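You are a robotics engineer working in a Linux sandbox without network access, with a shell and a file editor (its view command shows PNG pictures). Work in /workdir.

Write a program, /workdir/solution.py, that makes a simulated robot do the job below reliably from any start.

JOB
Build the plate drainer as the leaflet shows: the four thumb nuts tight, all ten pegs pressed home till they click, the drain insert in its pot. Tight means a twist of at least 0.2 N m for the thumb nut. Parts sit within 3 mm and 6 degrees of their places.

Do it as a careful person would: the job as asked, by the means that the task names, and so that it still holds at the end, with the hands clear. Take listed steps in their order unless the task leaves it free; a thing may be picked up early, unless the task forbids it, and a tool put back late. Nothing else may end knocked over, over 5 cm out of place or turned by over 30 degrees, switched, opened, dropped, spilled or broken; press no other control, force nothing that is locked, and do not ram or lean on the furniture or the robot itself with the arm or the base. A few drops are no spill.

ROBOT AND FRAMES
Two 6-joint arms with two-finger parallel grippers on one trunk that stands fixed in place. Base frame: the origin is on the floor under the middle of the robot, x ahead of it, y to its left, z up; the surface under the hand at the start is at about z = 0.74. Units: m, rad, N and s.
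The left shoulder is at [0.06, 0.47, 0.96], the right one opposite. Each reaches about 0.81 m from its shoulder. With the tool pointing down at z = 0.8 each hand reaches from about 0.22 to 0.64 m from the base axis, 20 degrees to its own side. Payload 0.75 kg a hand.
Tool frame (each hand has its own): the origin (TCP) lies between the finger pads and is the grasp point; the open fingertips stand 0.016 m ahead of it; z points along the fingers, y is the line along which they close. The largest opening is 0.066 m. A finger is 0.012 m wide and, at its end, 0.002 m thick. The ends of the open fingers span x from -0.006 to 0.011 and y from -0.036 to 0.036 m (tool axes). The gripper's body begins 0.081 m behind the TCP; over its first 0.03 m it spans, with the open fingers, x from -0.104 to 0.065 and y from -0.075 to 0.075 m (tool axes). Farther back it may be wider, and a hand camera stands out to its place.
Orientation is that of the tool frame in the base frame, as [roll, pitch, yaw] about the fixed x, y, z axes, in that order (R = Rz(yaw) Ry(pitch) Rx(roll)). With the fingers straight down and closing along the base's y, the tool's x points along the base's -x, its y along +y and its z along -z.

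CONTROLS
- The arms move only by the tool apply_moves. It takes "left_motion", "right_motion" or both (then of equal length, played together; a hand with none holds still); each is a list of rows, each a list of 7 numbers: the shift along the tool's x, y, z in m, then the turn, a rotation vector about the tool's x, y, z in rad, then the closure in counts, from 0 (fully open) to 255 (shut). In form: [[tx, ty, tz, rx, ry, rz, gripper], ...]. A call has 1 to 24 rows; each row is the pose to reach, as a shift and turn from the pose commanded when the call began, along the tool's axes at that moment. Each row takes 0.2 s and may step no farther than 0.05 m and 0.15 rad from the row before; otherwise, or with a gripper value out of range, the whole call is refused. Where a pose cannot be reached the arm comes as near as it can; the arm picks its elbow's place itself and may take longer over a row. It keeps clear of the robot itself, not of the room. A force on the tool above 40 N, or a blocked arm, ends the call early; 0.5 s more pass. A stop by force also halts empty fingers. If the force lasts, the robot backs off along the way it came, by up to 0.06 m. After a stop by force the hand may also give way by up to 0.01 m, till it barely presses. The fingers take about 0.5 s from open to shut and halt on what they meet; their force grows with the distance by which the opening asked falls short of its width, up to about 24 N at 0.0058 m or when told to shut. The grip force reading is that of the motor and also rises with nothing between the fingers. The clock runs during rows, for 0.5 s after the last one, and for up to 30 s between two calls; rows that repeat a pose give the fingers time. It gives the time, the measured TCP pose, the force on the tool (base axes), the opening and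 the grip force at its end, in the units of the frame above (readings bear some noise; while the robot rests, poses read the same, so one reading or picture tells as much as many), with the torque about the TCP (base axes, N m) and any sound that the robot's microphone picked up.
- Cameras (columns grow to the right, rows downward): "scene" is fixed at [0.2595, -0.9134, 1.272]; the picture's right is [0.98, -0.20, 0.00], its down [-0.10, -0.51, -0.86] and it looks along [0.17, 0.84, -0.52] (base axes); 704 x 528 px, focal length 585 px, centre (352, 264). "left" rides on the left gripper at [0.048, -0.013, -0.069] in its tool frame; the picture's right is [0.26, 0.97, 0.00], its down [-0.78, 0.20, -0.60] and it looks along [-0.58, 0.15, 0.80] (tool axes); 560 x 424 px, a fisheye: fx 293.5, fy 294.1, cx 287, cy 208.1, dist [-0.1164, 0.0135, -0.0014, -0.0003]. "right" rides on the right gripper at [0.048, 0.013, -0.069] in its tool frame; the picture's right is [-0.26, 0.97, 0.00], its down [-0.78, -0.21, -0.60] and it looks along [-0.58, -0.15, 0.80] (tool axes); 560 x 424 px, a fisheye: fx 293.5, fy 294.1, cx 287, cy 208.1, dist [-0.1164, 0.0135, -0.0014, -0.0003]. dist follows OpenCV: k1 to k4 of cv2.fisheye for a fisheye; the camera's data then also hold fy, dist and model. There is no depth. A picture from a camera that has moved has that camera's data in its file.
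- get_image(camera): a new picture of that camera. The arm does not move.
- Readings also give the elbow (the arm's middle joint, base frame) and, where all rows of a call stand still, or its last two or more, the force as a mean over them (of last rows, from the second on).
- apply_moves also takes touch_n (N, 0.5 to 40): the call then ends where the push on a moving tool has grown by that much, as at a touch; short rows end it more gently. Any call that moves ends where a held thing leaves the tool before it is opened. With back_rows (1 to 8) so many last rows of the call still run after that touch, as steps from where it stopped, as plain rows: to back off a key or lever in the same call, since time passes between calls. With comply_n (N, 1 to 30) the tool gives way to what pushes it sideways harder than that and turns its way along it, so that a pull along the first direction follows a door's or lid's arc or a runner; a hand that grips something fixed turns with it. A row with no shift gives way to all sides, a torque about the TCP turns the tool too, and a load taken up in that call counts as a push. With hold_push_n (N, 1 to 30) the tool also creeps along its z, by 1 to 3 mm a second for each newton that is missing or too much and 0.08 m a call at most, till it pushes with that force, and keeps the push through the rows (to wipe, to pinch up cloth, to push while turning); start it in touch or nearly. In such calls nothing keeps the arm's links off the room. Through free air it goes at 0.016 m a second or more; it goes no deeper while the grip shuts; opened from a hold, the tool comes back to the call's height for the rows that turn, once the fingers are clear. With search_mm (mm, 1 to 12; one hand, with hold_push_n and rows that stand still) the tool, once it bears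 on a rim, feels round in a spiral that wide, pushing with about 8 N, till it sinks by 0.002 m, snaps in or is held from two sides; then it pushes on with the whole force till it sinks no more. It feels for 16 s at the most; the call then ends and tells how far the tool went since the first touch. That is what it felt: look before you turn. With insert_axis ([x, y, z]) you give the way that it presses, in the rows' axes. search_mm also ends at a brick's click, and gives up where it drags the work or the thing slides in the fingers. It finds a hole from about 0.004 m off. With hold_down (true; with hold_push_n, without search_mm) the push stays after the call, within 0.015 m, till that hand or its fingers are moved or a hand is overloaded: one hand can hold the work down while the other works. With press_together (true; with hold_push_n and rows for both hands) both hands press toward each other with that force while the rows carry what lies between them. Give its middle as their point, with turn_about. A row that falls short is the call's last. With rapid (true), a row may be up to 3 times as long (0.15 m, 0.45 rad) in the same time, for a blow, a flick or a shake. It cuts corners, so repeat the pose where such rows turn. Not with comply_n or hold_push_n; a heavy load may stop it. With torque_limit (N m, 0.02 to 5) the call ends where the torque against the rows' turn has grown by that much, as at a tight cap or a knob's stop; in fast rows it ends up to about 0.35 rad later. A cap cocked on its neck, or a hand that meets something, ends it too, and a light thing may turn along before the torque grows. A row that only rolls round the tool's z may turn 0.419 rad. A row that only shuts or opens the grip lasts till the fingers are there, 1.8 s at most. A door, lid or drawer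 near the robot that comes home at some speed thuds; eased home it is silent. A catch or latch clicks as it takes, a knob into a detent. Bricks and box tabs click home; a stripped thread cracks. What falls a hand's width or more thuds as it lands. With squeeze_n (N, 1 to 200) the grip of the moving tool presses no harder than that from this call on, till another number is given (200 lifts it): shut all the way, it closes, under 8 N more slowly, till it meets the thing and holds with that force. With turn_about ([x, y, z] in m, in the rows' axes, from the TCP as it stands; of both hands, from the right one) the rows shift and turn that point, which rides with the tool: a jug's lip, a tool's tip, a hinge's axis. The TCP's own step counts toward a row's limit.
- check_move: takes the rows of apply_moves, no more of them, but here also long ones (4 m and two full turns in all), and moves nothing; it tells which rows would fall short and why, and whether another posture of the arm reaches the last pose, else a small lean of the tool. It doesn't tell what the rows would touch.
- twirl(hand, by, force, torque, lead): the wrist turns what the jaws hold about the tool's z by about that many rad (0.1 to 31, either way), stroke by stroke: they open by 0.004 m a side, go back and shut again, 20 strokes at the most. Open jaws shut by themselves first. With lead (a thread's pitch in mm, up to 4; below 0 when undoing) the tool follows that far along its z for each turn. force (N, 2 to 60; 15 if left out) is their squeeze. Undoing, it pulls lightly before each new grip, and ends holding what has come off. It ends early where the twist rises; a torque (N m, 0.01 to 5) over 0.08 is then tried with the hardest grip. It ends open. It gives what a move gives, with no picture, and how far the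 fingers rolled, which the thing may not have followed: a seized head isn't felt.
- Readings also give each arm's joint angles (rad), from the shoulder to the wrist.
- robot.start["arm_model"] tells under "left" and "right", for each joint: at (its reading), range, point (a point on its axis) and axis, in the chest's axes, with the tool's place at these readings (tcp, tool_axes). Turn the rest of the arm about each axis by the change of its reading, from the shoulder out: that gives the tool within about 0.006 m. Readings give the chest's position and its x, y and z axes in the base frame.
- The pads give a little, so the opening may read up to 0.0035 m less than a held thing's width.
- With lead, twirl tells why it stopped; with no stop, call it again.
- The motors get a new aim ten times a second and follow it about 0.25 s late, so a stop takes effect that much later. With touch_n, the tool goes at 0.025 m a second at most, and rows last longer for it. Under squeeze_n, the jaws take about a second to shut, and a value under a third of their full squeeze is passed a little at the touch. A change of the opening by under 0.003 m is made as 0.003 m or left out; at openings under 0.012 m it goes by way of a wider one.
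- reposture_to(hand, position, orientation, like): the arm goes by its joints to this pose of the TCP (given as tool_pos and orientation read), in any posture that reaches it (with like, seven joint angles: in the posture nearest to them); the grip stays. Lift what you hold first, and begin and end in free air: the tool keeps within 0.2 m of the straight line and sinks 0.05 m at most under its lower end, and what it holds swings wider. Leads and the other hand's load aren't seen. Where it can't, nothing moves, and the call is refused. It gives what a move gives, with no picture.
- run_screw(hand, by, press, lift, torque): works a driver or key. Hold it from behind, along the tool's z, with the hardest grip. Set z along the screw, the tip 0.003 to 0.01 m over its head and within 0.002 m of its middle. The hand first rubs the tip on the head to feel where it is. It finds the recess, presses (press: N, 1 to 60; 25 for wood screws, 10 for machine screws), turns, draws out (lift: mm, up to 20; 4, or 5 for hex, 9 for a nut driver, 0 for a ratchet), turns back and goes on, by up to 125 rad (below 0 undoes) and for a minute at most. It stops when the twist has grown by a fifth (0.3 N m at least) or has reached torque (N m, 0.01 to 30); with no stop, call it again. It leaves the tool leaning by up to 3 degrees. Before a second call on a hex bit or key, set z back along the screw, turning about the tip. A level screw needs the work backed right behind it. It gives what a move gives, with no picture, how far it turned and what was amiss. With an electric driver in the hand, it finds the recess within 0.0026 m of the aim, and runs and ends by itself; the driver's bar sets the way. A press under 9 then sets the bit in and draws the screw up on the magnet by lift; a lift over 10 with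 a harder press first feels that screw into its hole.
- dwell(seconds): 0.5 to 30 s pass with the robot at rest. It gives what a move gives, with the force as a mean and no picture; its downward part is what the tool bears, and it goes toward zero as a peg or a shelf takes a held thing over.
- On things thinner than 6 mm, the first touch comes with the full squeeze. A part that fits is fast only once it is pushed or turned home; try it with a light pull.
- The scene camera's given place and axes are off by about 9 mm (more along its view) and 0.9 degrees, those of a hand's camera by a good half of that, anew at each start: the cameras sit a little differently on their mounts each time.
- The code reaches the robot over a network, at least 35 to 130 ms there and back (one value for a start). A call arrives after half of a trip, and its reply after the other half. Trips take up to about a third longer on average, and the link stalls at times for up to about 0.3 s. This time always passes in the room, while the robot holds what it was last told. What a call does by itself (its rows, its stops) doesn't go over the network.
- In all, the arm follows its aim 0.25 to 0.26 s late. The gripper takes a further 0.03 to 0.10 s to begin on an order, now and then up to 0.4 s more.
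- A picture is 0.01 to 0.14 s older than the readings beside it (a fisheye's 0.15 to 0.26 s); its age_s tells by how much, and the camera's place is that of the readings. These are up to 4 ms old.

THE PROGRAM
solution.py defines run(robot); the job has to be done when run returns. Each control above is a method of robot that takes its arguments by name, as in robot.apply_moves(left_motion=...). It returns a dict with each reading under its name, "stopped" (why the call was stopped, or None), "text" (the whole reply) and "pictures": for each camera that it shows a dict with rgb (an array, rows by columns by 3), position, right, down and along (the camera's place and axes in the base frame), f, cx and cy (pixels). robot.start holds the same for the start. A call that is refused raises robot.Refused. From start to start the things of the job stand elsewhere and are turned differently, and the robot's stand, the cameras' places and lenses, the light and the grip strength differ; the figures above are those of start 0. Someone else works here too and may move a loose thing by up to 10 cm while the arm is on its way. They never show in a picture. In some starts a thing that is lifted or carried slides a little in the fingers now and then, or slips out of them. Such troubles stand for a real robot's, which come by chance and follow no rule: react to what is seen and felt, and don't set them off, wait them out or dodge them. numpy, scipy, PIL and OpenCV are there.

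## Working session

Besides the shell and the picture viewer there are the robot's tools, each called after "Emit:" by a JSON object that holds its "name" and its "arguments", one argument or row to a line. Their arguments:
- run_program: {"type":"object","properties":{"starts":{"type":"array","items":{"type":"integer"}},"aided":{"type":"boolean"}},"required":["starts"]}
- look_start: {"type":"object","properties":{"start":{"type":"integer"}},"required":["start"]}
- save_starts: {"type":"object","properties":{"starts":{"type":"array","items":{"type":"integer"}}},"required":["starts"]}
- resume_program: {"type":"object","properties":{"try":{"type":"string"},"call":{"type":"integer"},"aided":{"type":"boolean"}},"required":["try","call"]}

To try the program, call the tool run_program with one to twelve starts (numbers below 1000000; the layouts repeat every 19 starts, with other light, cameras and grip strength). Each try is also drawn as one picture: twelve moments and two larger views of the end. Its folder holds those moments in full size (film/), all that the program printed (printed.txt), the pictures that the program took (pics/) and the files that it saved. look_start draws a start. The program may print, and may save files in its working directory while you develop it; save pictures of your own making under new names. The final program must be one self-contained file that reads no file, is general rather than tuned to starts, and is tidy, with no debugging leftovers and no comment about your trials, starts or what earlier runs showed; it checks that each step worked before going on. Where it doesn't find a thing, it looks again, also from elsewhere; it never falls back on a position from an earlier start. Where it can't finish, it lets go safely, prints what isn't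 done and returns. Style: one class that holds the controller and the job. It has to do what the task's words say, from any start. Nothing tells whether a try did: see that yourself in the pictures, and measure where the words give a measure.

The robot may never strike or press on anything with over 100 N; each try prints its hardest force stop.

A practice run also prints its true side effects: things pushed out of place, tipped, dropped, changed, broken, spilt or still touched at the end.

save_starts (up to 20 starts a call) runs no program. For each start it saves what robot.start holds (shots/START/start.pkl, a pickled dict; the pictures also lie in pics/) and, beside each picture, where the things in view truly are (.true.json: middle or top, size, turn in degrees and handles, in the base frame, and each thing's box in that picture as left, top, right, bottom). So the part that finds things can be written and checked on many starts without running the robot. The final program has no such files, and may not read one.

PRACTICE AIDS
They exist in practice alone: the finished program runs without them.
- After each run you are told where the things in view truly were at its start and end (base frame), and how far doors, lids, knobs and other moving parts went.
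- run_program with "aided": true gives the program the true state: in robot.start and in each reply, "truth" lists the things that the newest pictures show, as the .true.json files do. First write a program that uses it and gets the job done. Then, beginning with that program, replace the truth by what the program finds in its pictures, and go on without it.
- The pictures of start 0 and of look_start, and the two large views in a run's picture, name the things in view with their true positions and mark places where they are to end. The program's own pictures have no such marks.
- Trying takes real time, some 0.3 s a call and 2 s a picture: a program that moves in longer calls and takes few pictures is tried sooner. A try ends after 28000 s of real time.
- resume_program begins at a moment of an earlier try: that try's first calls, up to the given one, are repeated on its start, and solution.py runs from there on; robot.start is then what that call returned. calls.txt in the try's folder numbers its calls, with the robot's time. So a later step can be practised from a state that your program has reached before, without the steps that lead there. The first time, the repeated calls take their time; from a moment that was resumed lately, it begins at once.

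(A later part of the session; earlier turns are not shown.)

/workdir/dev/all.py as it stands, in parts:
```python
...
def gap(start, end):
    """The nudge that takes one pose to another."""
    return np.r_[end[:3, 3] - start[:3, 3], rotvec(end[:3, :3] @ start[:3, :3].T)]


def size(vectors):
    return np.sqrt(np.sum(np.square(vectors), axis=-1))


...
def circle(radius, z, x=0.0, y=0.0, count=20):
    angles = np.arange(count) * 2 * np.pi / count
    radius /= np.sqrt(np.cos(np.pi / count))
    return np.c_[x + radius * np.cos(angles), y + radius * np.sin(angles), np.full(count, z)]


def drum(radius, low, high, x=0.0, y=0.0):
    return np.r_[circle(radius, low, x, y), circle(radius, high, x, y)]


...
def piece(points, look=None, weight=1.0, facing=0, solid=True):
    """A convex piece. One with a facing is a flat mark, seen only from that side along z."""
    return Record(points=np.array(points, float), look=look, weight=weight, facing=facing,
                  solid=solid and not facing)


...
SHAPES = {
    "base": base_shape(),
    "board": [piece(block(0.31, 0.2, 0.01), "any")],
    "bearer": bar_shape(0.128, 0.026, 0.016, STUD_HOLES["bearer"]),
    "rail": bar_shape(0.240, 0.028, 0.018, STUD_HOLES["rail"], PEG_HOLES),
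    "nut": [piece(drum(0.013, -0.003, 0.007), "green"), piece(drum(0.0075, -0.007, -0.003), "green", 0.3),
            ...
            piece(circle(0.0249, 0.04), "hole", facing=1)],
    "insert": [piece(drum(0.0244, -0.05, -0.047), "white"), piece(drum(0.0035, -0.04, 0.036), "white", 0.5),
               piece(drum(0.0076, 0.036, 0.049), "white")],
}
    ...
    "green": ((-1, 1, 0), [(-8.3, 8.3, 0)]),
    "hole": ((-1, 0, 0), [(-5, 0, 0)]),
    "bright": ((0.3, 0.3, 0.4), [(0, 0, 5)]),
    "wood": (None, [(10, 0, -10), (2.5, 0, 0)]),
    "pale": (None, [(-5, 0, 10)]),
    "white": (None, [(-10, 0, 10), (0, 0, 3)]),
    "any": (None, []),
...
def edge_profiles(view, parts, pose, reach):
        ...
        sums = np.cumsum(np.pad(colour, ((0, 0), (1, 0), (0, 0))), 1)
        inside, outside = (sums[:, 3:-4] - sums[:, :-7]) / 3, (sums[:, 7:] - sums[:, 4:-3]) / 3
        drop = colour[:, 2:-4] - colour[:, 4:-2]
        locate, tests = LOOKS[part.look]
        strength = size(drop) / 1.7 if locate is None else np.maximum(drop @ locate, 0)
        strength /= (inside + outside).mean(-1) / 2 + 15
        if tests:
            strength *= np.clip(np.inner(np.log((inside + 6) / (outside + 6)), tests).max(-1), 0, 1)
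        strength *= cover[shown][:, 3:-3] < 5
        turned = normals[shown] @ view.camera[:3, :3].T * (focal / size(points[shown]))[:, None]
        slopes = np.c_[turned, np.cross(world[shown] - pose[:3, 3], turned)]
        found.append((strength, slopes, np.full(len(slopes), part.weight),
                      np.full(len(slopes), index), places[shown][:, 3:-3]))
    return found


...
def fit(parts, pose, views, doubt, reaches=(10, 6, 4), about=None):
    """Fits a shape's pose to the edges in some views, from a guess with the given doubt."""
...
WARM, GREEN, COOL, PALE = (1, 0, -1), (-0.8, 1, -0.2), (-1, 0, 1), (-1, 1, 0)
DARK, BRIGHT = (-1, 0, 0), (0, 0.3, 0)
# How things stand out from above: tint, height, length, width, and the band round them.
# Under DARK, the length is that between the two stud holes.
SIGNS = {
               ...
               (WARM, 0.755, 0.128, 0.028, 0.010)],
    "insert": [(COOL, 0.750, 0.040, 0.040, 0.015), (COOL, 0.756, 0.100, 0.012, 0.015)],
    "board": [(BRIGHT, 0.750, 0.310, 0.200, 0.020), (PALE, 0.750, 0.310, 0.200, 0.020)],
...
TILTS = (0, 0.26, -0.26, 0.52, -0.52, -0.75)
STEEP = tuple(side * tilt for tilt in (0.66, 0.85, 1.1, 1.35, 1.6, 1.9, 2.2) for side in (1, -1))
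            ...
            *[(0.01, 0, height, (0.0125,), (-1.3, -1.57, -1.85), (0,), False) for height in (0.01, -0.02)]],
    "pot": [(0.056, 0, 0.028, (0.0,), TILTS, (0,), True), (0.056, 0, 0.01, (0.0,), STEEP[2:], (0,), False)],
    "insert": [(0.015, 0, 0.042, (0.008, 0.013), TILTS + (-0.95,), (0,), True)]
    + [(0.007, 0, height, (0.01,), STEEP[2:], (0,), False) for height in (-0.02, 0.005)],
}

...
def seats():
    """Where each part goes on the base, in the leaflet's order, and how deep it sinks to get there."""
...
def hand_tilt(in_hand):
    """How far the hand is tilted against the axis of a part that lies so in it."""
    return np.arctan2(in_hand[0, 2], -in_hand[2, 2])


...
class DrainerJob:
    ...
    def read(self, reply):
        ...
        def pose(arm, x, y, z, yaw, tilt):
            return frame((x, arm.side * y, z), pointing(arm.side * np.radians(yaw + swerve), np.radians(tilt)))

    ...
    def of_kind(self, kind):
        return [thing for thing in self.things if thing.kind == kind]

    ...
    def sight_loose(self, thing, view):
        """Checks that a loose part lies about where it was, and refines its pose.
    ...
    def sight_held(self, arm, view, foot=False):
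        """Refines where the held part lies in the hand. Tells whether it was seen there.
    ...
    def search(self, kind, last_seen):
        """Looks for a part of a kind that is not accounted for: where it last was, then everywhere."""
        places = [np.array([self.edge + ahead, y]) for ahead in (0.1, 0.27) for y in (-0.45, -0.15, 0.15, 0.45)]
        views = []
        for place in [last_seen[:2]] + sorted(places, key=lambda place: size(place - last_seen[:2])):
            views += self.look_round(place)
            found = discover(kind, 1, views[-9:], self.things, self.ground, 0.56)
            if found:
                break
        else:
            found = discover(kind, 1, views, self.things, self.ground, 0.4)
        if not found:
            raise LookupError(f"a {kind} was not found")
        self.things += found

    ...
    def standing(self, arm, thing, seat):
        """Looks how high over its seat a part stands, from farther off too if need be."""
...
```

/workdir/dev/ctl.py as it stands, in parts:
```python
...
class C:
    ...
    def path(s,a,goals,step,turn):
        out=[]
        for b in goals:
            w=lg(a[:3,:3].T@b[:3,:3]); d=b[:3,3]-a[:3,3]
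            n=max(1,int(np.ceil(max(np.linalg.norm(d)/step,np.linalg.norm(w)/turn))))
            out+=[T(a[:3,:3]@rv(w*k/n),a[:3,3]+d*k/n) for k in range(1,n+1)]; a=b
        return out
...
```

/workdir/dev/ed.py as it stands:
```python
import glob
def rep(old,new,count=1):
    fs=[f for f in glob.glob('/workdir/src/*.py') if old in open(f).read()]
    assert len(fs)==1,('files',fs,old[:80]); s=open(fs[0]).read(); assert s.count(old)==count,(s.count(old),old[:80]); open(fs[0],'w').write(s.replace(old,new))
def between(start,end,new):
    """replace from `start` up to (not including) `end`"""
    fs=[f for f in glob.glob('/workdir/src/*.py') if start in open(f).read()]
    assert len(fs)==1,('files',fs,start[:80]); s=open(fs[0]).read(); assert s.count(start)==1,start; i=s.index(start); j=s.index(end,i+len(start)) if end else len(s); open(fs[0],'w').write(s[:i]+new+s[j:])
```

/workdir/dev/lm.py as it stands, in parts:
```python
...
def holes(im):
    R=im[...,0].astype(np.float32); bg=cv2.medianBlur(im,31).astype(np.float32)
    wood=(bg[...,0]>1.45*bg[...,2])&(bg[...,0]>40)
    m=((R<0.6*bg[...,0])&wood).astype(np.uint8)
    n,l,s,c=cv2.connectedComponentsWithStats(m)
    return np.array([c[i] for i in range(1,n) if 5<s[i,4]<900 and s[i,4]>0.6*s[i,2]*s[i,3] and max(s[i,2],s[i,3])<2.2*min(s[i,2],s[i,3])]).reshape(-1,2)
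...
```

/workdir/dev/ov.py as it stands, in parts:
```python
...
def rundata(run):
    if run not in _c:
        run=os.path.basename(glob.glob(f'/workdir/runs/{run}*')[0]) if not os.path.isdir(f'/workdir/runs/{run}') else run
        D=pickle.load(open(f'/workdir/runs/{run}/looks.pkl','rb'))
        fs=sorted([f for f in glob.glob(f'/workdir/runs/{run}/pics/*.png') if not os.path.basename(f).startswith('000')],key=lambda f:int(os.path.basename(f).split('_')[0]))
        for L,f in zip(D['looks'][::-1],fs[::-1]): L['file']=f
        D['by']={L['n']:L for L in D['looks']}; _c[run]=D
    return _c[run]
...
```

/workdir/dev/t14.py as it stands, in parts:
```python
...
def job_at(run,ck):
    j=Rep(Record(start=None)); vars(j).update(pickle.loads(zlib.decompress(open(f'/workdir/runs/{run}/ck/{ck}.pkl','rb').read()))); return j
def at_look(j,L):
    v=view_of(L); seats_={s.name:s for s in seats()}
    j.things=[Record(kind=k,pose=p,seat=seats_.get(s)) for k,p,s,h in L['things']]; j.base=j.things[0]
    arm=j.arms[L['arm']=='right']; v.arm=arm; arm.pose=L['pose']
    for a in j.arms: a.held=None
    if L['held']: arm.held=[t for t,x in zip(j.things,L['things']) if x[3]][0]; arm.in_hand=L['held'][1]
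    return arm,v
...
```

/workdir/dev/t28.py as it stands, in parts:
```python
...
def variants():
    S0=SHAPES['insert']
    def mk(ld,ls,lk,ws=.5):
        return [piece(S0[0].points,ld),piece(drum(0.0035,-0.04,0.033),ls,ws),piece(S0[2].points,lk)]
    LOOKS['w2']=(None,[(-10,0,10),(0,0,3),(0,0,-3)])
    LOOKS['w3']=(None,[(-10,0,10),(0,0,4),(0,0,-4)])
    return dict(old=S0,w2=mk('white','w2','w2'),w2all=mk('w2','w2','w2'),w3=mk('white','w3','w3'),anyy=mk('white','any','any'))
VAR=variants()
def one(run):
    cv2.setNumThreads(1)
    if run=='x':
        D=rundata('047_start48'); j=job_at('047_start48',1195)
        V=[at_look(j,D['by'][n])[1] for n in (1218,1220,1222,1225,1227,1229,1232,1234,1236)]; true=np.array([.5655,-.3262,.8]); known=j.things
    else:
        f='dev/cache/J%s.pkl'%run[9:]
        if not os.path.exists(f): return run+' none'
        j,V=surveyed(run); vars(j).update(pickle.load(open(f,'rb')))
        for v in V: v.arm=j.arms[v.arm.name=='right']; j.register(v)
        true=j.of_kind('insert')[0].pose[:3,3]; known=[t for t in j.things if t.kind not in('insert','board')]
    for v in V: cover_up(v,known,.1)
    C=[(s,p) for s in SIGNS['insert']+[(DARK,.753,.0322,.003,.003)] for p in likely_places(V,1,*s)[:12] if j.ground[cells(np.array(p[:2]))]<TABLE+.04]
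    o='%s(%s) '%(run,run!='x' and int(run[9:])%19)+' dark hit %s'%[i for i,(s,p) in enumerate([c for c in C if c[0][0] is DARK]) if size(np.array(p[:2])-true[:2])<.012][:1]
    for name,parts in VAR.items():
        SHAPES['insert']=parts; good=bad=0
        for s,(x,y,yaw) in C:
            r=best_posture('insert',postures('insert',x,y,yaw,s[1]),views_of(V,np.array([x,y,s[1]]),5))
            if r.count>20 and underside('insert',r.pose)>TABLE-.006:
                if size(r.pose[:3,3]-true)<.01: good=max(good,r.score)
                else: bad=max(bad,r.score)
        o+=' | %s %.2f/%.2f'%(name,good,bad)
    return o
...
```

```bash
cd /workdir && cp -r src /tmp/src_ctx13a && cat > dev/e1.py <<'E'
exec(open('/workdir/dev/ed.py').read())
rep('''    "hole": ((-1, 0, 0), [(-5, 0, 0)]),
''','''    "hole": ((-1, 0, 0), [(-5, 0, 0)]),
    "dots": ((-1, 0, 0), [(-2, 0, 0)]),
''')
rep('''        strength *= cover[shown][:, 3:-3] < 5
''','''        if part.look == "dots":
            strength = maximum_filter1d(strength, len(points) // 12 + 1, 0)
        strength *= cover[shown][:, 3:-3] < 5
''')
E
python3 dev/e1.py && python3 - <<'E'
s=open('/workdir/dev/t28.py').read()
s=s.replace("return dict(old=S0,w2=mk('white','w2','w2'),w2all=mk('w2','w2','w2'),w3=mk('white','w3','w3'),anyy=mk('white','any','any'))",
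"dots=lambda w:[piece(circle(0.0178,-0.047),'dots',w,1)]\n    return dict(d1=mk('white','w2','w2')+dots(1),d2=mk('white','w2','w2')+dots(2),wd2=mk('white','white','white')+dots(2))")
s=s.replace("good=max(good,r.score)","good,sc=max((good,sc),(r.score,list(r.scores.round(2).tolist())))").replace("good=bad=0","good=bad=0; sc=[]").replace("%(name,good,bad)","%(name,good,bad)+str(sc if name=='d1' else '')")
open('/workdir/dev/t28.py','w').write(s)
E
cat dev/load.py; time ./py dev/t28.py
```

```text
import glob as _g
_src=''.join(open(f).read() for f in sorted(_g.glob('/workdir/src/*.py'))); open('/workdir/dev/all.py','w').write(_src)
exec(compile(_src,'/workdir/dev/all.py','exec'))
LOG=[]
x(False)  dark hit [0] | d1 0.58/0.29[0.46, 0.5, 0.44, 0.87] | d2 0.64/0.34 | wd2 0.58/0.31
018_start19(0)  dark hit [0] | d1 0.64/0.31[0.72, 0.48, 0.35, 0.81] | d2 0.68/0.28 | wd2 0.66/0.30
018_start21(2)  dark hit [0] | d1 0.71/0.31[0.78, 0.4, 0.57, 0.84] | d2 0.74/0.31 | wd2 0.73/0.28
018_start24(5)  dark hit [] | d1 0.63/0.22[0.84, 0.52, 0.73, 0.39] | d2 0.58/0.22 | wd2 0.61/0.23
018_start27(8)  dark hit [] | d1 0.81/0.31[0.89, 0.56, 0.8, 0.0] | d2 0.81/0.27 | wd2 0.80/0.26
019_start29(10)  dark hit [0] | d1 0.75/0.24[0.86, 0.78, 0.91, 0.58] | d2 0.71/0.24 | wd2 0.71/0.25
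019_start33(14)  dark hit [0] | d1 0.71/0.37[0.76, 0.75, 0.68, 0.62] | d2 0.69/0.37 | wd2 0.66/0.35
019_start37(18)  dark hit [2] | d1 0.64/0.30[0.71, 0.53, 0.6, 0.63] | d2 0.64/0.29 | wd2 0.60/0.26
039_start38(0)  dark hit [0] | d1 0.71/0.31[0.73, 0.5, 0.62, 0.84] | d2 0.74/0.31 | wd2 0.73/0.30
039_start40(2)  dark hit [0] | d1 0.68/0.18[0.77, 0.37, 0.55, 0.77] | d2 0.70/0.22 | wd2 0.69/0.20
044_start43(5)  dark hit [] | d1 0.67/0.24[0.83, 0.65, 0.71, 0.45] | d2 0.62/0.31 | wd2 0.59/0.20
044_start46(8)  dark hit [] | d1 0.73/0.37[0.84, 0.61, 0.6, 0.0] | d2 0.73/0.33 | wd2 0.72/0.30
046_start52 none
046_start59 none
047_start48 none
047_start51 none
real	1m25.338s
user	2m41.:00s
sys	0m0.780s
```

```bash
cd /workdir && cat > dev/e1.py <<'E'
exec(open('/workdir/dev/ed.py').read())
rep('''    "white": (None, [(-10, 0, 10), (0, 0, 3)]),''','''    "white": (None, [(-10, 0, 10), (0, 0, 3), (0, 0, -3)]),''')
rep('''piece(drum(0.0035, -0.04, 0.036), "white", 0.5),
               piece(drum(0.0076, 0.036, 0.049), "white")],''','''piece(drum(0.0035, -0.04, 0.033), "white", 0.5),
               piece(drum(0.0076, 0.036, 0.049), "white"), piece(circle(0.0178, -0.047), "dots", facing=1)],''')
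rep('''    "insert": [(COOL, 0.750, 0.040, 0.040, 0.015), (COOL, 0.756, 0.100, 0.012, 0.015)],''',
'''    "insert": [(COOL, 0.750, 0.040, 0.040, 0.015), (COOL, 0.756, 0.100, 0.012, 0.015),
               (DARK, 0.753, 0.032, 0.003, 0.003)],''')
rep("# Under DARK, the length is that between the two stud holes.","# Under DARK, the length is that between two opposite holes.")
E
python3 dev/e1.py; cat > dev/t29.py <<'E'
exec(open('/workdir/dev/t14.py').read().split("if __name__")[0])
seat=seats()[-1]
for run in ('047_start44','047_start45','047_start48','047_start51','046_start55','046_start59'):
    D=rundata(run); ck=max(int(os.path.basename(f)[:-4]) for f in glob.glob(f'runs/{run}/ck/*')); j=job_at(run,ck)
    for L in D['looks']:
        if L['n']>ck and 'things' in L:
            arm,v=at_look(j,L); ins=j.of_kind('insert')
            if not ins: continue
            old=max([f['score'] for f in L['fits'] if f['kind']=='insert'],default=0)
            pot=[(round(f['score'],2),f['count']) for f in L['fits'] if f['kind'] in('pot',)][:1]; base=[(round(f['score'],2),f['count']) for f in L['fits'] if f['kind'] in('base',)][:1]
            if arm.held:
                g=arm.in_hand; s=j.sight_held(arm,v); r=fit(SHAPES['insert'],arm.in_hand,[Record(lens=v.lens,rgb=v.rgb,cover=v.hand,camera=arm.mount)],[.001]*3+[.01]*3,(4,))
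                print(run,L['n'],'held tilt %.2f'%hand_tilt(arm.in_hand),s,'%.2f (%.2f)'%(r.score,old),r.scores.round(2),(gap(g,arm.in_hand)*1000).round(1),pot,base)
            elif size(ins[0].pose[:2,3]-(j.base.pose@seat.pose)[:2,3])<.01:
                j.look=lambda a:v; j.move=lambda *a,**k:None
                try: print(run,L['n'],'standing',j.standing(arm,ins[0],seat),old,pot,base)
                except InterruptedError: print(L['n'],'standing ASTRAY')
            else:
                try: j.sight_loose(ins[0],v); s='ok'
                except InterruptedError: s='ASTRAY'
                r=fit(SHAPES['insert'],ins[0].pose,[v],[.001]*3+[.01]*3,(4,)); print(run,L['n'],'loose',s,'%.2f (%.2f)'%(r.score,old),r.scores.round(2))
E
./py dev/t29.py; dev/lg 047_start51 'install insert' 40 160
```

```text
047_start44 997 loose ok 0.76 (0.61) [0.84 0.4  0.7  0.82]
047_start44 1004 held tilt -0.00 True 0.80 (0.69) [0.9  0.45 0.67 0.89] [0.4 0.1 0.3 6.3 0.7 0.6] [(np.float64(0.57), 50)] [(np.float64(0.79), 133)]
047_start44 1015 standing 0.0064855611622011144 0.747970837345092 [(np.float64(0.76), 158)] [(np.float64(0.84), 147)]
047_start45 900 loose ok 0.75 (0.67) [0.84 0.16 0.67 0.89]
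047_start45 907 held tilt 0.00 True 0.76 (0.71) [0.86 0.33 0.66 0.89] [-0.1  0.3  0.3 -1.7 -0.9  0.6] [(np.float64(0.62), 63)] [(np.float64(0.82), 136)]
047_start45 917 standing 0.006949307711186958 0.7830858703626652 [(np.float64(0.8), 158)] [(np.float64(0.82), 159)]
047_start48 1197 loose ok 0.62 (0.59) [0.78 0.53 0.59 0.78]
047_start48 1206 held tilt -0.75 True 0.65 (0.45) [0.37 0.65 0.71 0.94] [ 0.4  0.   1.1  2.9 -0.4 -2.6] [(np.float64(0.91), 2)] [(0.0, 0)]
047_start48 1208 held tilt -0.75 True 0.71 (0.50) [0.4  0.8  0.82 0.92] [-0.3  0.1  0.4  9.3 -0.2 -9.4] [(0.0, 0)] [(0.0, 0)]
047_start48 1210 held tilt -0.75 True 0.71 (0.58) [0.36 0.8  0.79 0.93] [-0.2 -0.2  0.3  4.9 -4.2 -5. ] [(0.0, 0)] [(0.0, 0)]
047_start48 1212 held tilt -0.75 True 0.63 (0.45) [0.14 0.8  0.78 0.91] [ 0.1 -0.1 -0.2  0.4 -4.4 -1.8] [] []
047_start48 1216 loose ok 0.59 (0.37) [0.36 0.73 0.58 0.83]
047_start51 930 loose ok 0.77 (0.71) [0.87 0.55 0.73 0.89]
047_start51 938 held tilt -0.52 True 0.68 (0.66) [0.87 0.49 0.43 0.67] [ 0.4 -0.4 -0.1  2.4 -1.7 -0.4] [(np.float64(0.88), 31)] [(np.float64(0.94), 44)]
047_start51 951 standing 0.0008437549372026787 0.5980367526700069 [(np.float64(0.83), 130)] [(np.float64(0.87), 79)]
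046_start55 1095 loose ok 0.64 (0.52) [0.77 0.06 0.39 0.85]
046_start55 1102 held tilt 0.01 True 0.75 (0.70) [0.87 0.16 0.79 0.81] [ 0.6  0.7  0.5 -7.6 -5.4  0.1] [(np.float64(0.66), 56)] [(np.float64(0.82), 133)]
046_start55 1116 standing 0.00320336861471604 0.5406954683015361 [(np.float64(0.81), 140)] [(np.float64(0.84), 147)]
046_start59 1008 loose ok 0.71 (0.62) [0.76 0.24 0.67 0.84]
046_start59 1015 held tilt 0.00 True 0.68 (0.60) [0.81 0.16 0.52 0.83] [ 1.  -0.4  0.4  6.5 -1.4  1.1] [(np.float64(0.57), 43)] [(np.float64(0.77), 131)]
046_start59 1026 standing 0.00302019300558376 0.4702386355466735 [(np.float64(0.77), 149)] [(np.float64(0.79), 152)]
> install insert
> pick insert@(619.4,-361.5,795.2) l13 right a-0.52 r0.0 o33 c1.1
#929 1461.7 R16 (632.4,-362.0,890.0) s0.539 q0.04 F[-12,-2,0] Tz-0.01 w65.9 e(1.4,-0.4,3.3) 020002
- sight_loose insert@(619.4,-361.5,795.2) l13 = None [1 fits s0.71 n113 d(-1.7,0.4,-0.0) r(3.0,-3.9,0.4)]
#931 1463.0 R3 (630.1,-360.7,876.2) s0.535 q0.04 F[3,0,4] Tz-0.00 w32.8 e(1.0,0.6,1.5) 222201
#932 1464.3 R4 (629.2,-360.8,846.0) s0.529 q0.04 F[2,1,2] Tz0.04 w32.8 e(0.0,0.5,1.3) 122001
#933 1465.7 R1 (629.1,-360.5,846.0) s0.529 q0.04 F[-4,-2,0] Tz-0.02 w14.8
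#934 1467.3 R5 (630.0,-360.3,873.9) s0.534 q0.04 F[-2,1,-5] Tz-0.02 w14.8 e(0.9,0.2,2.9) 100121
> fit_in right insert
> start right insert
#935 1471.9 R20 (338.6,-138.6,952.1) s0.533 q2.41 F[7,11,1] Tz-0.01 w14.8
#936 1473.1 R3 (338.4,-138.8,952.3) s0.533 q2.41 F[7,10,-1] Tz-0.06 w14.8 e(-0.3,-1.4,0.2) 202022
> line_up right insert (338.7,-137.3,851.2)l29 None
#937 1474.5 R4 (339.0,-137.6,939.5) s0.531 q2.42 F[2,2,3] Tz0.00 w14.8 e(0.3,-0.2,0.4) 222102
- sight_held right False = True [1 fits s0.66 n152 d(0.5,-0.4,-0.2) r(1.7,-0.8,-0.6)]
- sight_base  = (355.9,-13.2,739.9)l0 [1 fits s0.94 n44 d(0.4,-0.5,-0.1) r(0.1,-0.3,-2.0)]
- aim insert = (338.9,-138.6,798.9)l0 [4 fits s0.94 n44 d(0.4,-0.5,-0.1) r(0.1,-0.3,-2.0)]
> enter right insert (339.2,-138.3,851.2)l29 0 0
#939 1475.5 R2 (341.1,-136.1,937.8) s0.530 q2.42 F[2,4,0] Tz-0.01 w14.8
#940 1476.5 R2 (339.8,-137.4,938.9) s0.531 q2.42 F[-2,-3,-2] Tz-0.02 w14.8
#941 1477.5 R2 (340.8,-136.5,938.7) s0.531 q2.42 F[0,1,-1] Tz-0.00 w14.8
#942 1479.0 R5 (340.2,-137.3,923.1) s0.531 q2.42 F[-3,-4,2] Tz0.02 w14.8
> lodge right insert (339.2,-138.3,851.2)l29
> sink right (339.2,-138.3,851.2)l29
#943 1480.4 R4 (340.8,-136.7,910.9) s0.525 q2.44 F[6,9,0] Tz-0.02 w14.8 e(0.6,0.6,1.8) 202102
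#944 1481.8 R4 (341.1,-136.1,896.6) s0.521 q2.45 F[1,3,3] Tz-0.01 w14.8 e(0.4,0.6,-0.3) 122102
#945 1483.1 R4 (341.2,-136.2,882.3) s0.518 q2.46 F[2,3,4] Tz-0.03 w14.8 e(0.1,-0.1,-0.3) 122102
#946 1484.5 R4 (341.4,-136.3,868.5) s0.516 q2.47 F[1,3,4] Tz-0.00 w14.8 e(0.2,-0.1,0.2) 122102
#947 1485.9 R4 (340.9,-136.9,854.2) s0.513 q2.48 F[2,2,3] Tz-0.08 w14.8 e(-0.5,-0.6,-0.3) 122102
#948 1487.1 R3 (340.6,-135.8,852.8) s0.513 q2.48 F[0,3,10] Tz-0.04 w14.8 e(-0.3,1.0,3.6) 122102
#949 1487.9 R1 (340.1,-136.6,849.0) s0.513 q2.49 F[1,3,-2] Tz-0.02 w26.6
#950 1489.5 R5 (339.0,-127.3,891.8) s0.526 q2.46 F[-1,-2,-5] Tz0.03 w26.6 e(-0.1,1.9,-0.2) 200220
> check insert@(339.0,-138.6,800.5) l0 insert
- sight_base  = (355.6,-12.6,740.1)l0 [1 fits s0.87 n79 d(-0.3,0.6,0.1) r(0.1,-0.6,-0.4)]
- aim insert = (339.2,-137.3,798.4)l0 [4 fits s0.87 n79 d(-0.3,0.6,0.1) r(0.1,-0.6,-0.4)]
- standing right insert@(339.0,-138.6,800.5) l0 insert = 0.0008593 
> retire left
#952 1491.8 L7 (288.6,420.0,1020.2) s0.351 q-0.22 F[-2,0,2] Tz-0.03 w36.0 e(-1.4,0.0,0.2) 022102
> retire right
#953 1496.2 R19 (290.7,-418.7,1019.7) s0.351 q0.17 F[6,3,2] Tz0.02 w26.6 e(0.7,1.3,-0.3) 002200
```

```bash
cd /workdir && cat > dev/e1.py <<'E'
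exec(open('/workdir/dev/ed.py').read())
rep('''    "pot": [(0.056, 0, 0.028, (0.0,), TILTS, (0,), True), (0.056, 0, 0.01, (0.0,), STEEP[2:], (0,), False)],
    "insert": [(0.015, 0, 0.042, (0.008, 0.013), TILTS + (-0.95,), (0,), True)]
    + [(0.007, 0, height, (0.01,), STEEP[2:], (0,), False) for height in (-0.02, 0.005)],
''','''    "pot": [(0.056, 0, 0.028, (0.0,), TILTS[:5], (0,), True),
            (0.056, 0, 0.028, (0.0,), (-0.75,), (0,), False),
            (0.056, 0, 0.01, (0.0,), STEEP[2:], (0,), False)],
    "insert": [(0.015, 0, 0.042, (0.008, 0.013), TILTS[:5], (0,), True),
               (0.015, 0, 0.042, (0.008, 0.013), (-0.75, -0.95), (0,), False),
               *[(0.007, 0, height, (0.01,), STEEP[2:], (0,), False) for height in (-0.02, 0.005)]],
''')
rep('''f"a {kind} was not found"''','''f"the next {kind} was not found"''')
E
python3 dev/e1.py; dev/lg 047_start48 'install near left nut' 140 170 | sed -n '18,110p'
```

```text
#560 861.7 R1 (328.4,8.6,799.2) s0.501 q-0.39 F[2,4,-3] Tz0.01 w41.9
#561 863.3 R5 (331.2,3.2,850.0) s0.502 q-0.39 F[0,0,-6] Tz-0.02 w41.9 e(3.4,-1.6,6.4) 000022
- sight_loose nut@(328.2,10.1,787.0) l0 = None [2 fits s0.82 n85 d(-1.7,0.3,0.3) r(0.7,-0.3,0.1)]
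> pick nut@(326.5,10.4,787.3) l0 left a0.00 r0.0 o44 c0.0
#563 868.0 R19 (290.4,-419.4,1020.2) s0.351 q0.28 F[6,3,1] Tz-0.01 w41.9 e(0.4,0.6,0.2) 002022
#564 872.7 L20 (326.2,9.6,842.8) s0.537 q0.02 F[1,-2,2] Tz0.03 w66.0 e(-0.3,-0.8,1.0) 022002
- sight_loose nut@(326.5,10.4,787.3) l0 = None [2 fits s0.73 n81 d(0.7,0.7,0.2) r(0.7,-0.7,1.0)]
#566 874.0 L3 (326.2,11.1,830.8) s0.534 q0.01 F[1,-1,3] Tz0.00 w43.0 e(-1.0,0.1,0.8) 222101
#567 875.5 L4 (327.0,11.5,799.3) s0.531 q0.01 F[1,-3,3] Tz0.00 w43.0 e(-0.2,0.5,-0.7) 222101
#568 876.8 L1 (327.4,11.8,798.5) s0.531 q0.01 F[2,-3,1] Tz-0.00 w25.2
#569 878.4 L5 (327.3,12.0,823.9) s0.534 q0.01 F[-2,0,-4] Tz-0.03 w25.2 e(-0.1,0.2,0.4) 100121
> fit_in left near left nut
> start left near left nut
#570 880.9 L9 (329.9,123.5,830.9) s0.444 q-0.02 F[6,-9,-4] Tz0.09 w25.2 e(1.4,-0.4,0.9) 202000
> line_up left near left nut (328.5,123.9,798.0)l0 None
#571 882.3 L4 (328.9,122.7,816.7) s0.442 q-0.02 F[1,0,3] Tz-0.05 w25.2 e(0.4,-1.2,-0.3) 122002
- sight_held left False = True [1 fits s0.69 n88 d(-0.0,-0.1,-0.2) r(-1.3,-23.0,-0.8)]
- sight_base  = (373.2,-17.6,739.4)l0 [1 fits s0.86 n106 d(-0.6,0.9,-0.6) r(0.8,-0.4,-2.9)]
- aim near left nut = (328.7,124.5,786.5)l0 [1 fits s0.86 n106 d(-0.6,0.9,-0.6) r(0.8,-0.4,-2.9)]
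> enter left near left nut (328.4,124.9,797.3)l0 0 0
#573 883.5 L2 (331.0,121.1,816.4) s0.442 q-0.02 F[2,-2,-1] Tz-0.01 w25.2
#574 884.5 L2 (330.3,123.2,816.5) s0.442 q-0.02 F[-2,4,-3] Tz0.03 w25.2
#575 885.6 L2 (330.5,122.9,816.7) s0.442 q-0.02 F[-1,2,0] Tz-0.02 w25.2
#576 886.6 L2 (330.6,122.4,817.0) s0.442 q-0.02 F[-2,4,1] Tz-0.01 w25.2
#577 887.6 L2 (330.8,122.2,817.2) s0.442 q-0.02 F[-1,3,0] Tz-0.03 w25.2
#578 889.2 L5 (328.5,125.0,804.2) s0.442 q-0.02 F[-4,3,7] Tz-0.00 w24.2
> lodge left near left nut (328.4,124.9,797.3)l0
#579 892.2 L10 (330.4,123.4,803.5) s0.444 q2.84 F[2,-3,7] Tz0.02 w24.1
> screw nut@(328.7,124.5,792.0) l0 near left nut
#580 893.6 L1 (329.9,123.9,803.0) s0.443 q2.84 F[2,-1,0] Tz0.01 w46.1
#581 894.6 L2 (329.1,125.1,806.2) s0.443 q2.84 F[0,1,-6] Tz-0.02 w46.1 e(-0.8,1.2,-1.7) 100121
#582 898.4 L16 (331.4,122.6,810.7) s0.445 q-2.85 F[2,-2,-4] Tz0.01 w46.1
- sight_base  = None [4 fits s0.44 n72 d(0.0,-1.3,-0.0) r(-0.7,-0.4,1.8)]
- aim near left nut = None [4 fits s0.44 n72 d(0.0,-1.3,-0.0) r(-0.7,-0.4,1.8)]
#584 900.2 L5 (331.3,121.8,840.0) s0.450 q-2.85 F[-1,0,-5] Tz0.06 w46.1 e(-0.0,-0.8,-0.8) 100121
- sight_base  = None [4 fits s0.41 n90 d(1.0,-1.4,-0.3) r(-2.3,0.1,3.6)]
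- aim near left nut = None [4 fits s0.41 n90 d(1.0,-1.4,-0.3) r(-2.3,0.1,3.6)]
#586 902.0 L5 (331.4,122.1,869.9) s0.456 q-2.85 F[0,1,-5] Tz0.02 w46.1 e(0.0,0.3,-0.1) 100121
- standing left nut@(328.7,124.5,792.0) l0 near left nut = ASTRAY 
> find_base 
#587 906.7 L20 (291.0,422.0,1021.9) s0.353 q-0.09 F[6,-2,2] Tz-0.05 w46.1
#588 907.7 L2 (290.8,422.0,1021.8) s0.353 q-0.09 F[6,-1,1] Tz-0.01 w46.1 e(0.8,2.0,1.8) 202022
#589 912.2 R19 (372.4,-20.0,898.9) s0.525 q1.56 F[1,0,4] Tz0.03 w65.9 e(-0.8,-2.3,-1.1) 222102
#591 916.6 R18 (372.3,-18.1,899.9) s0.526 q0.06 F[-4,-5,0] Tz0.05 w65.9 e(-0.9,-0.4,-0.1) 220120
#593 920.9 R18 (375.9,-18.5,901.6) s0.527 q-1.44 F[-4,-4,1] Tz-0.00 w65.9 e(2.7,-0.8,1.6) 120010
> search nut [0.3287 0.1245 0.792 ]
#595 931.3 R20 (305.1,-409.4,1023.2) s0.363 q0.17 F[6,3,2] Tz-0.03 w65.9
#596 932.9 R5 (288.9,-422.1,1022.6) s0.351 q0.27 F[6,1,0] Tz0.00 w65.9 e(-1.1,-2.1,2.6) 002122
#597 937.6 L20 (334.0,139.6,913.6) s0.419 q1.51 F[-6,5,-1] Tz-0.05 w66.0
#598 939.2 L5 (328.0,123.1,899.1) s0.421 q1.60 F[-1,2,2] Tz-0.01 w66.0 e(-0.7,-1.4,-0.9) 022102
#600 943.6 L18 (329.7,124.3,900.0) s0.421 q0.11 F[2,-5,-4] Tz0.06 w66.0 e(1.0,-0.2,0.0) 202010
#602 948.0 L18 (329.4,123.9,902.0) s0.421 q-1.39 F[3,-4,-3] Tz0.02 w66.0 e(0.7,-0.6,2.0) 102110
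> screw nut@(329.1,123.8,791.9) l0 near left nut
#604 950.6 L1 (329.0,123.8,902.6) s0.421 q-1.39 F[-3,4,-2] Tz-0.00 w46.0
#605 951.6 L2 (329.5,123.1,908.7) s0.423 q-1.39 F[2,-1,-4] Tz-0.00 w46.0 e(0.6,-0.7,1.1) 100121
#606 953.4 L6 (330.1,122.3,910.4) s0.424 q-2.85 F[-1,0,-4] Tz0.02 w46.0
- sight_base  = (374.2,-19.0,740.0)l0 [1 fits s0.87 n135 d(0.1,-1.5,-0.0) r(-0.1,0.2,-1.4)]
- aim near left nut = (329.1,123.0,787.0)l0 [1 fits s0.87 n135 d(0.1,-1.5,-0.0) r(-0.1,0.2,-1.4)]
- standing left nut@(329.1,123.8,791.9) l0 near left nut = 0.004521 
#608 956.8 L13 (330.3,125.0,800.8) s0.438 q-2.84 F[-5,6,2] Tz0.04 w46.0 e(1.3,-0.4,0.8) 220102
#609 958.1 L1 (330.1,124.1,801.4) s0.439 q-2.84 F[-2,2,-1] Tz0.03 w25.3
#610 963.5 L16 (329.8,123.9,801.0) s0.439 q2.84 F[-4,4,0] Tz-0.05 w24.2
#611 964.4 L1 (330.0,123.8,801.1) s0.439 q2.85 F[-1,1,-2] Tz-0.02 w46.2
#612 965.4 L2 (330.8,124.3,806.6) s0.439 q2.85 F[2,-3,-4] Tz-0.03 w46.2 e(0.8,0.5,0.5) 100121
#613 969.2 L16 (331.4,122.1,809.5) s0.441 q-2.85 F[4,-4,-3] Tz-0.02 w46.2
- sight_base  = None [4 fits s0.39 n72 d(-2.0,1.1,-0.0) r(-0.7,0.5,-1.5)]
- aim near left nut = None [4 fits s0.39 n72 d(-2.0,1.1,-0.0) r(-0.7,0.5,-1.5)]
#615 971.0 L5 (331.6,122.4,839.7) s0.446 q-2.85 F[-1,1,-6] Tz-0.00 w46.2 e(0.2,0.3,0.1) 100121
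- sight_base  = None [4 fits s0.43 n93 d(-0.9,0.7,-0.4) r(-1.6,0.4,2.2)]
- aim near left nut = None [4 fits s0.43 n93 d(-0.9,0.7,-0.4) r(-1.6,0.4,2.2)]
#617 972.9 L5 (331.4,123.1,869.0) s0.452 q-2.85 F[0,1,-6] Tz0.02 w46.2 e(-0.2,0.7,-0.7) 100121
- standing left nut@(328.9,123.0,791.5) l0 near left nut = ASTRAY 
> find_base 
#618 977.6 L20 (290.3,419.0,1019.9) s0.351 q-0.10 F[7,-2,2] Tz0.01 w46.2
#619 978.6 L2 (290.0,419.1,1019.8) s0.351 q-0.10 F[6,-2,2] Tz0.03 w46.2 e(-0.0,-0.9,-0.2) 202022
#620 983.1 R19 (374.0,-21.3,899.0) s0.525 q1.57 F[2,2,3] Tz0.01 w65.9 e(-0.1,-2.3,-1.0) 222102
#622 987.4 R18 (374.5,-18.9,900.6) s0.526 q0.06 F[-2,-4,1] Tz0.01 w65.9 e(0.3,0.2,0.6) 220010
#624 991.8 R18 (374.8,-19.4,900.7) s0.527 q-1.44 F[2,4,0] Tz0.01 w65.9 e(0.6,-0.4,0.7) 111110
> search nut [0.3289 0.123  0.7915]
#626 1002.2 R20 (304.8,-408.5,1021.5) s0.362 q0.18 F[6,2,1] Tz0.02 w65.9
#627 1003.8 R5 (289.0,-423.6,1021.0) s0.350 q0.26 F[7,2,3] Tz0.01 w65.9 e(-1.0,-3.6,1.0) 002022
#628 1008.5 L20 (338.8,140.7,914.4) s0.422 q1.52 F[-4,6,0] Tz0.01 w66.0
#629 1010.1 L5 (329.6,121.6,901.2) s0.422 q1.61 F[1,-1,4] Tz0.04 w66.0 e(0.7,-1.4,1.2) 022102
#631 1014.5 L18 (330.1,122.8,901.0) s0.422 q0.10 F[2,-3,0] Tz0.11 w66.0 e(1.2,-0.2,1.0) 212110
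#633 1018.9 L18 (329.1,123.5,900.1) s0.421 q-1.40 F[1,-1,-1] Tz-0.01 w66.0 e(0.2,0.5,0.1) 112010
> screw nut@(328.2,124.1,790.7) l0 near left nut
#635 1021.3 L1 (329.0,123.5,900.3) s0.421 q-1.40 F[0,1,-2] Tz0.01 w46.0
#636 1022.4 L2 (328.9,124.1,905.9) s0.424 q-1.40 F[0,0,-5] Tz-0.00 w46.0 e(-0.1,0.6,0.6) 100121
#637 1024.2 L6 (329.4,123.5,908.3) s0.424 q-2.85 F[0,-1,-3] Tz0.02 w46.0
- sight_base  = (373.7,-18.0,739.6)l0 [1 fits s0.84 n134 d(0.2,-1.2,-0.4) r(-0.3,0.2,-0.8)]
- aim near left nut = (328.2,123.9,786.5)l0 [1 fits s0.84 n134 d(0.2,-1.2,-0.4) r(-0.3,0.2,-0.8)]
- standing left nut@(328.2,124.1,790.7) l0 near left nut = 0.004621 
#639 1027.3 L12 (327.0,125.8,798.5) s0.436 q-2.85 F[-6,6,3] Tz0.03 w46.0 e(-1.0,-0.3,-1.2) 120101
```

```bash
cd /workdir && dev/lg 047_start51 'install far left nut' 140 170 | grep -B3 -A6 'sight_base  = None' | head -30; grep -A40 'install far left nut' runs/047_start51/log.txt >/dev/null; grep -B1 'sight_base  = None' runs/047_start51/log.txt; ./py dev/ov.py 047_start48 583 585 607 047_start51 $(grep -B1 'sight_base  = None' runs/047_start51/log.txt | grep -o 'look #[0-9]*' | cut -d'#' -f2 | head -1)
```

```text
#385 627.6 L1 (422.8,120.8,801.1) s0.506 q2.84 F[0,2,-1] Tz-0.03 w45.7
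#386 628.7 L2 (422.7,120.6,804.3) s0.508 q2.84 F[2,-1,-4] Tz-0.03 w45.7 e(-0.0,-0.2,-1.7) 100121
#387 632.5 L16 (424.5,120.0,808.3) s0.508 q-2.85 F[2,-1,-5] Tz-0.02 w45.7
- sight_base  = None [4 fits s0.86 n60 d(-3.9,-0.2,-0.2) r(-1.0,-1.0,27.1)]
- aim far left nut = None [4 fits s0.86 n60 d(-3.9,-0.2,-0.2) r(-1.0,-1.0,27.1)]
#389 634.2 L5 (424.8,119.6,836.9) s0.513 q-2.85 F[-1,0,-6] Tz-0.05 w45.7 e(0.2,-0.4,-1.4) 100121
- sight_base  = None [4 fits s0.91 n63 d(-3.8,-0.0,-0.1) r(-0.8,-1.8,25.5)]
- aim far left nut = None [4 fits s0.91 n63 d(-3.8,-0.0,-0.1) r(-0.8,-1.8,25.5)]
#391 635.9 L5 (424.7,119.5,865.7) s0.518 q-2.85 F[0,1,-5] Tz0.01 w45.7 e(-0.1,-0.0,-1.2) 100121
- standing left nut@(424.7,119.9,792.0) l0 far left nut = ASTRAY 
> find_base 
#392 640.5 L20 (289.8,420.1,1021.4) s0.353 q-0.24 F[8,-1,2] Tz-0.01 w45.7
#393 641.5 L2 (289.6,420.1,1021.3) s0.353 q-0.24 F[7,0,1] Tz0.02 w45.7 e(-0.4,0.1,1.3) 202022
      look #388
        - sight_base  = None [4 fits s0.86 n60 d(-3.9,-0.2,-0.2) r(-1.0,-1.0,27.1)]
--
      look #390
        - sight_base  = None [4 fits s0.91 n63 d(-3.8,-0.0,-0.1) r(-0.8,-1.8,25.5)]
```

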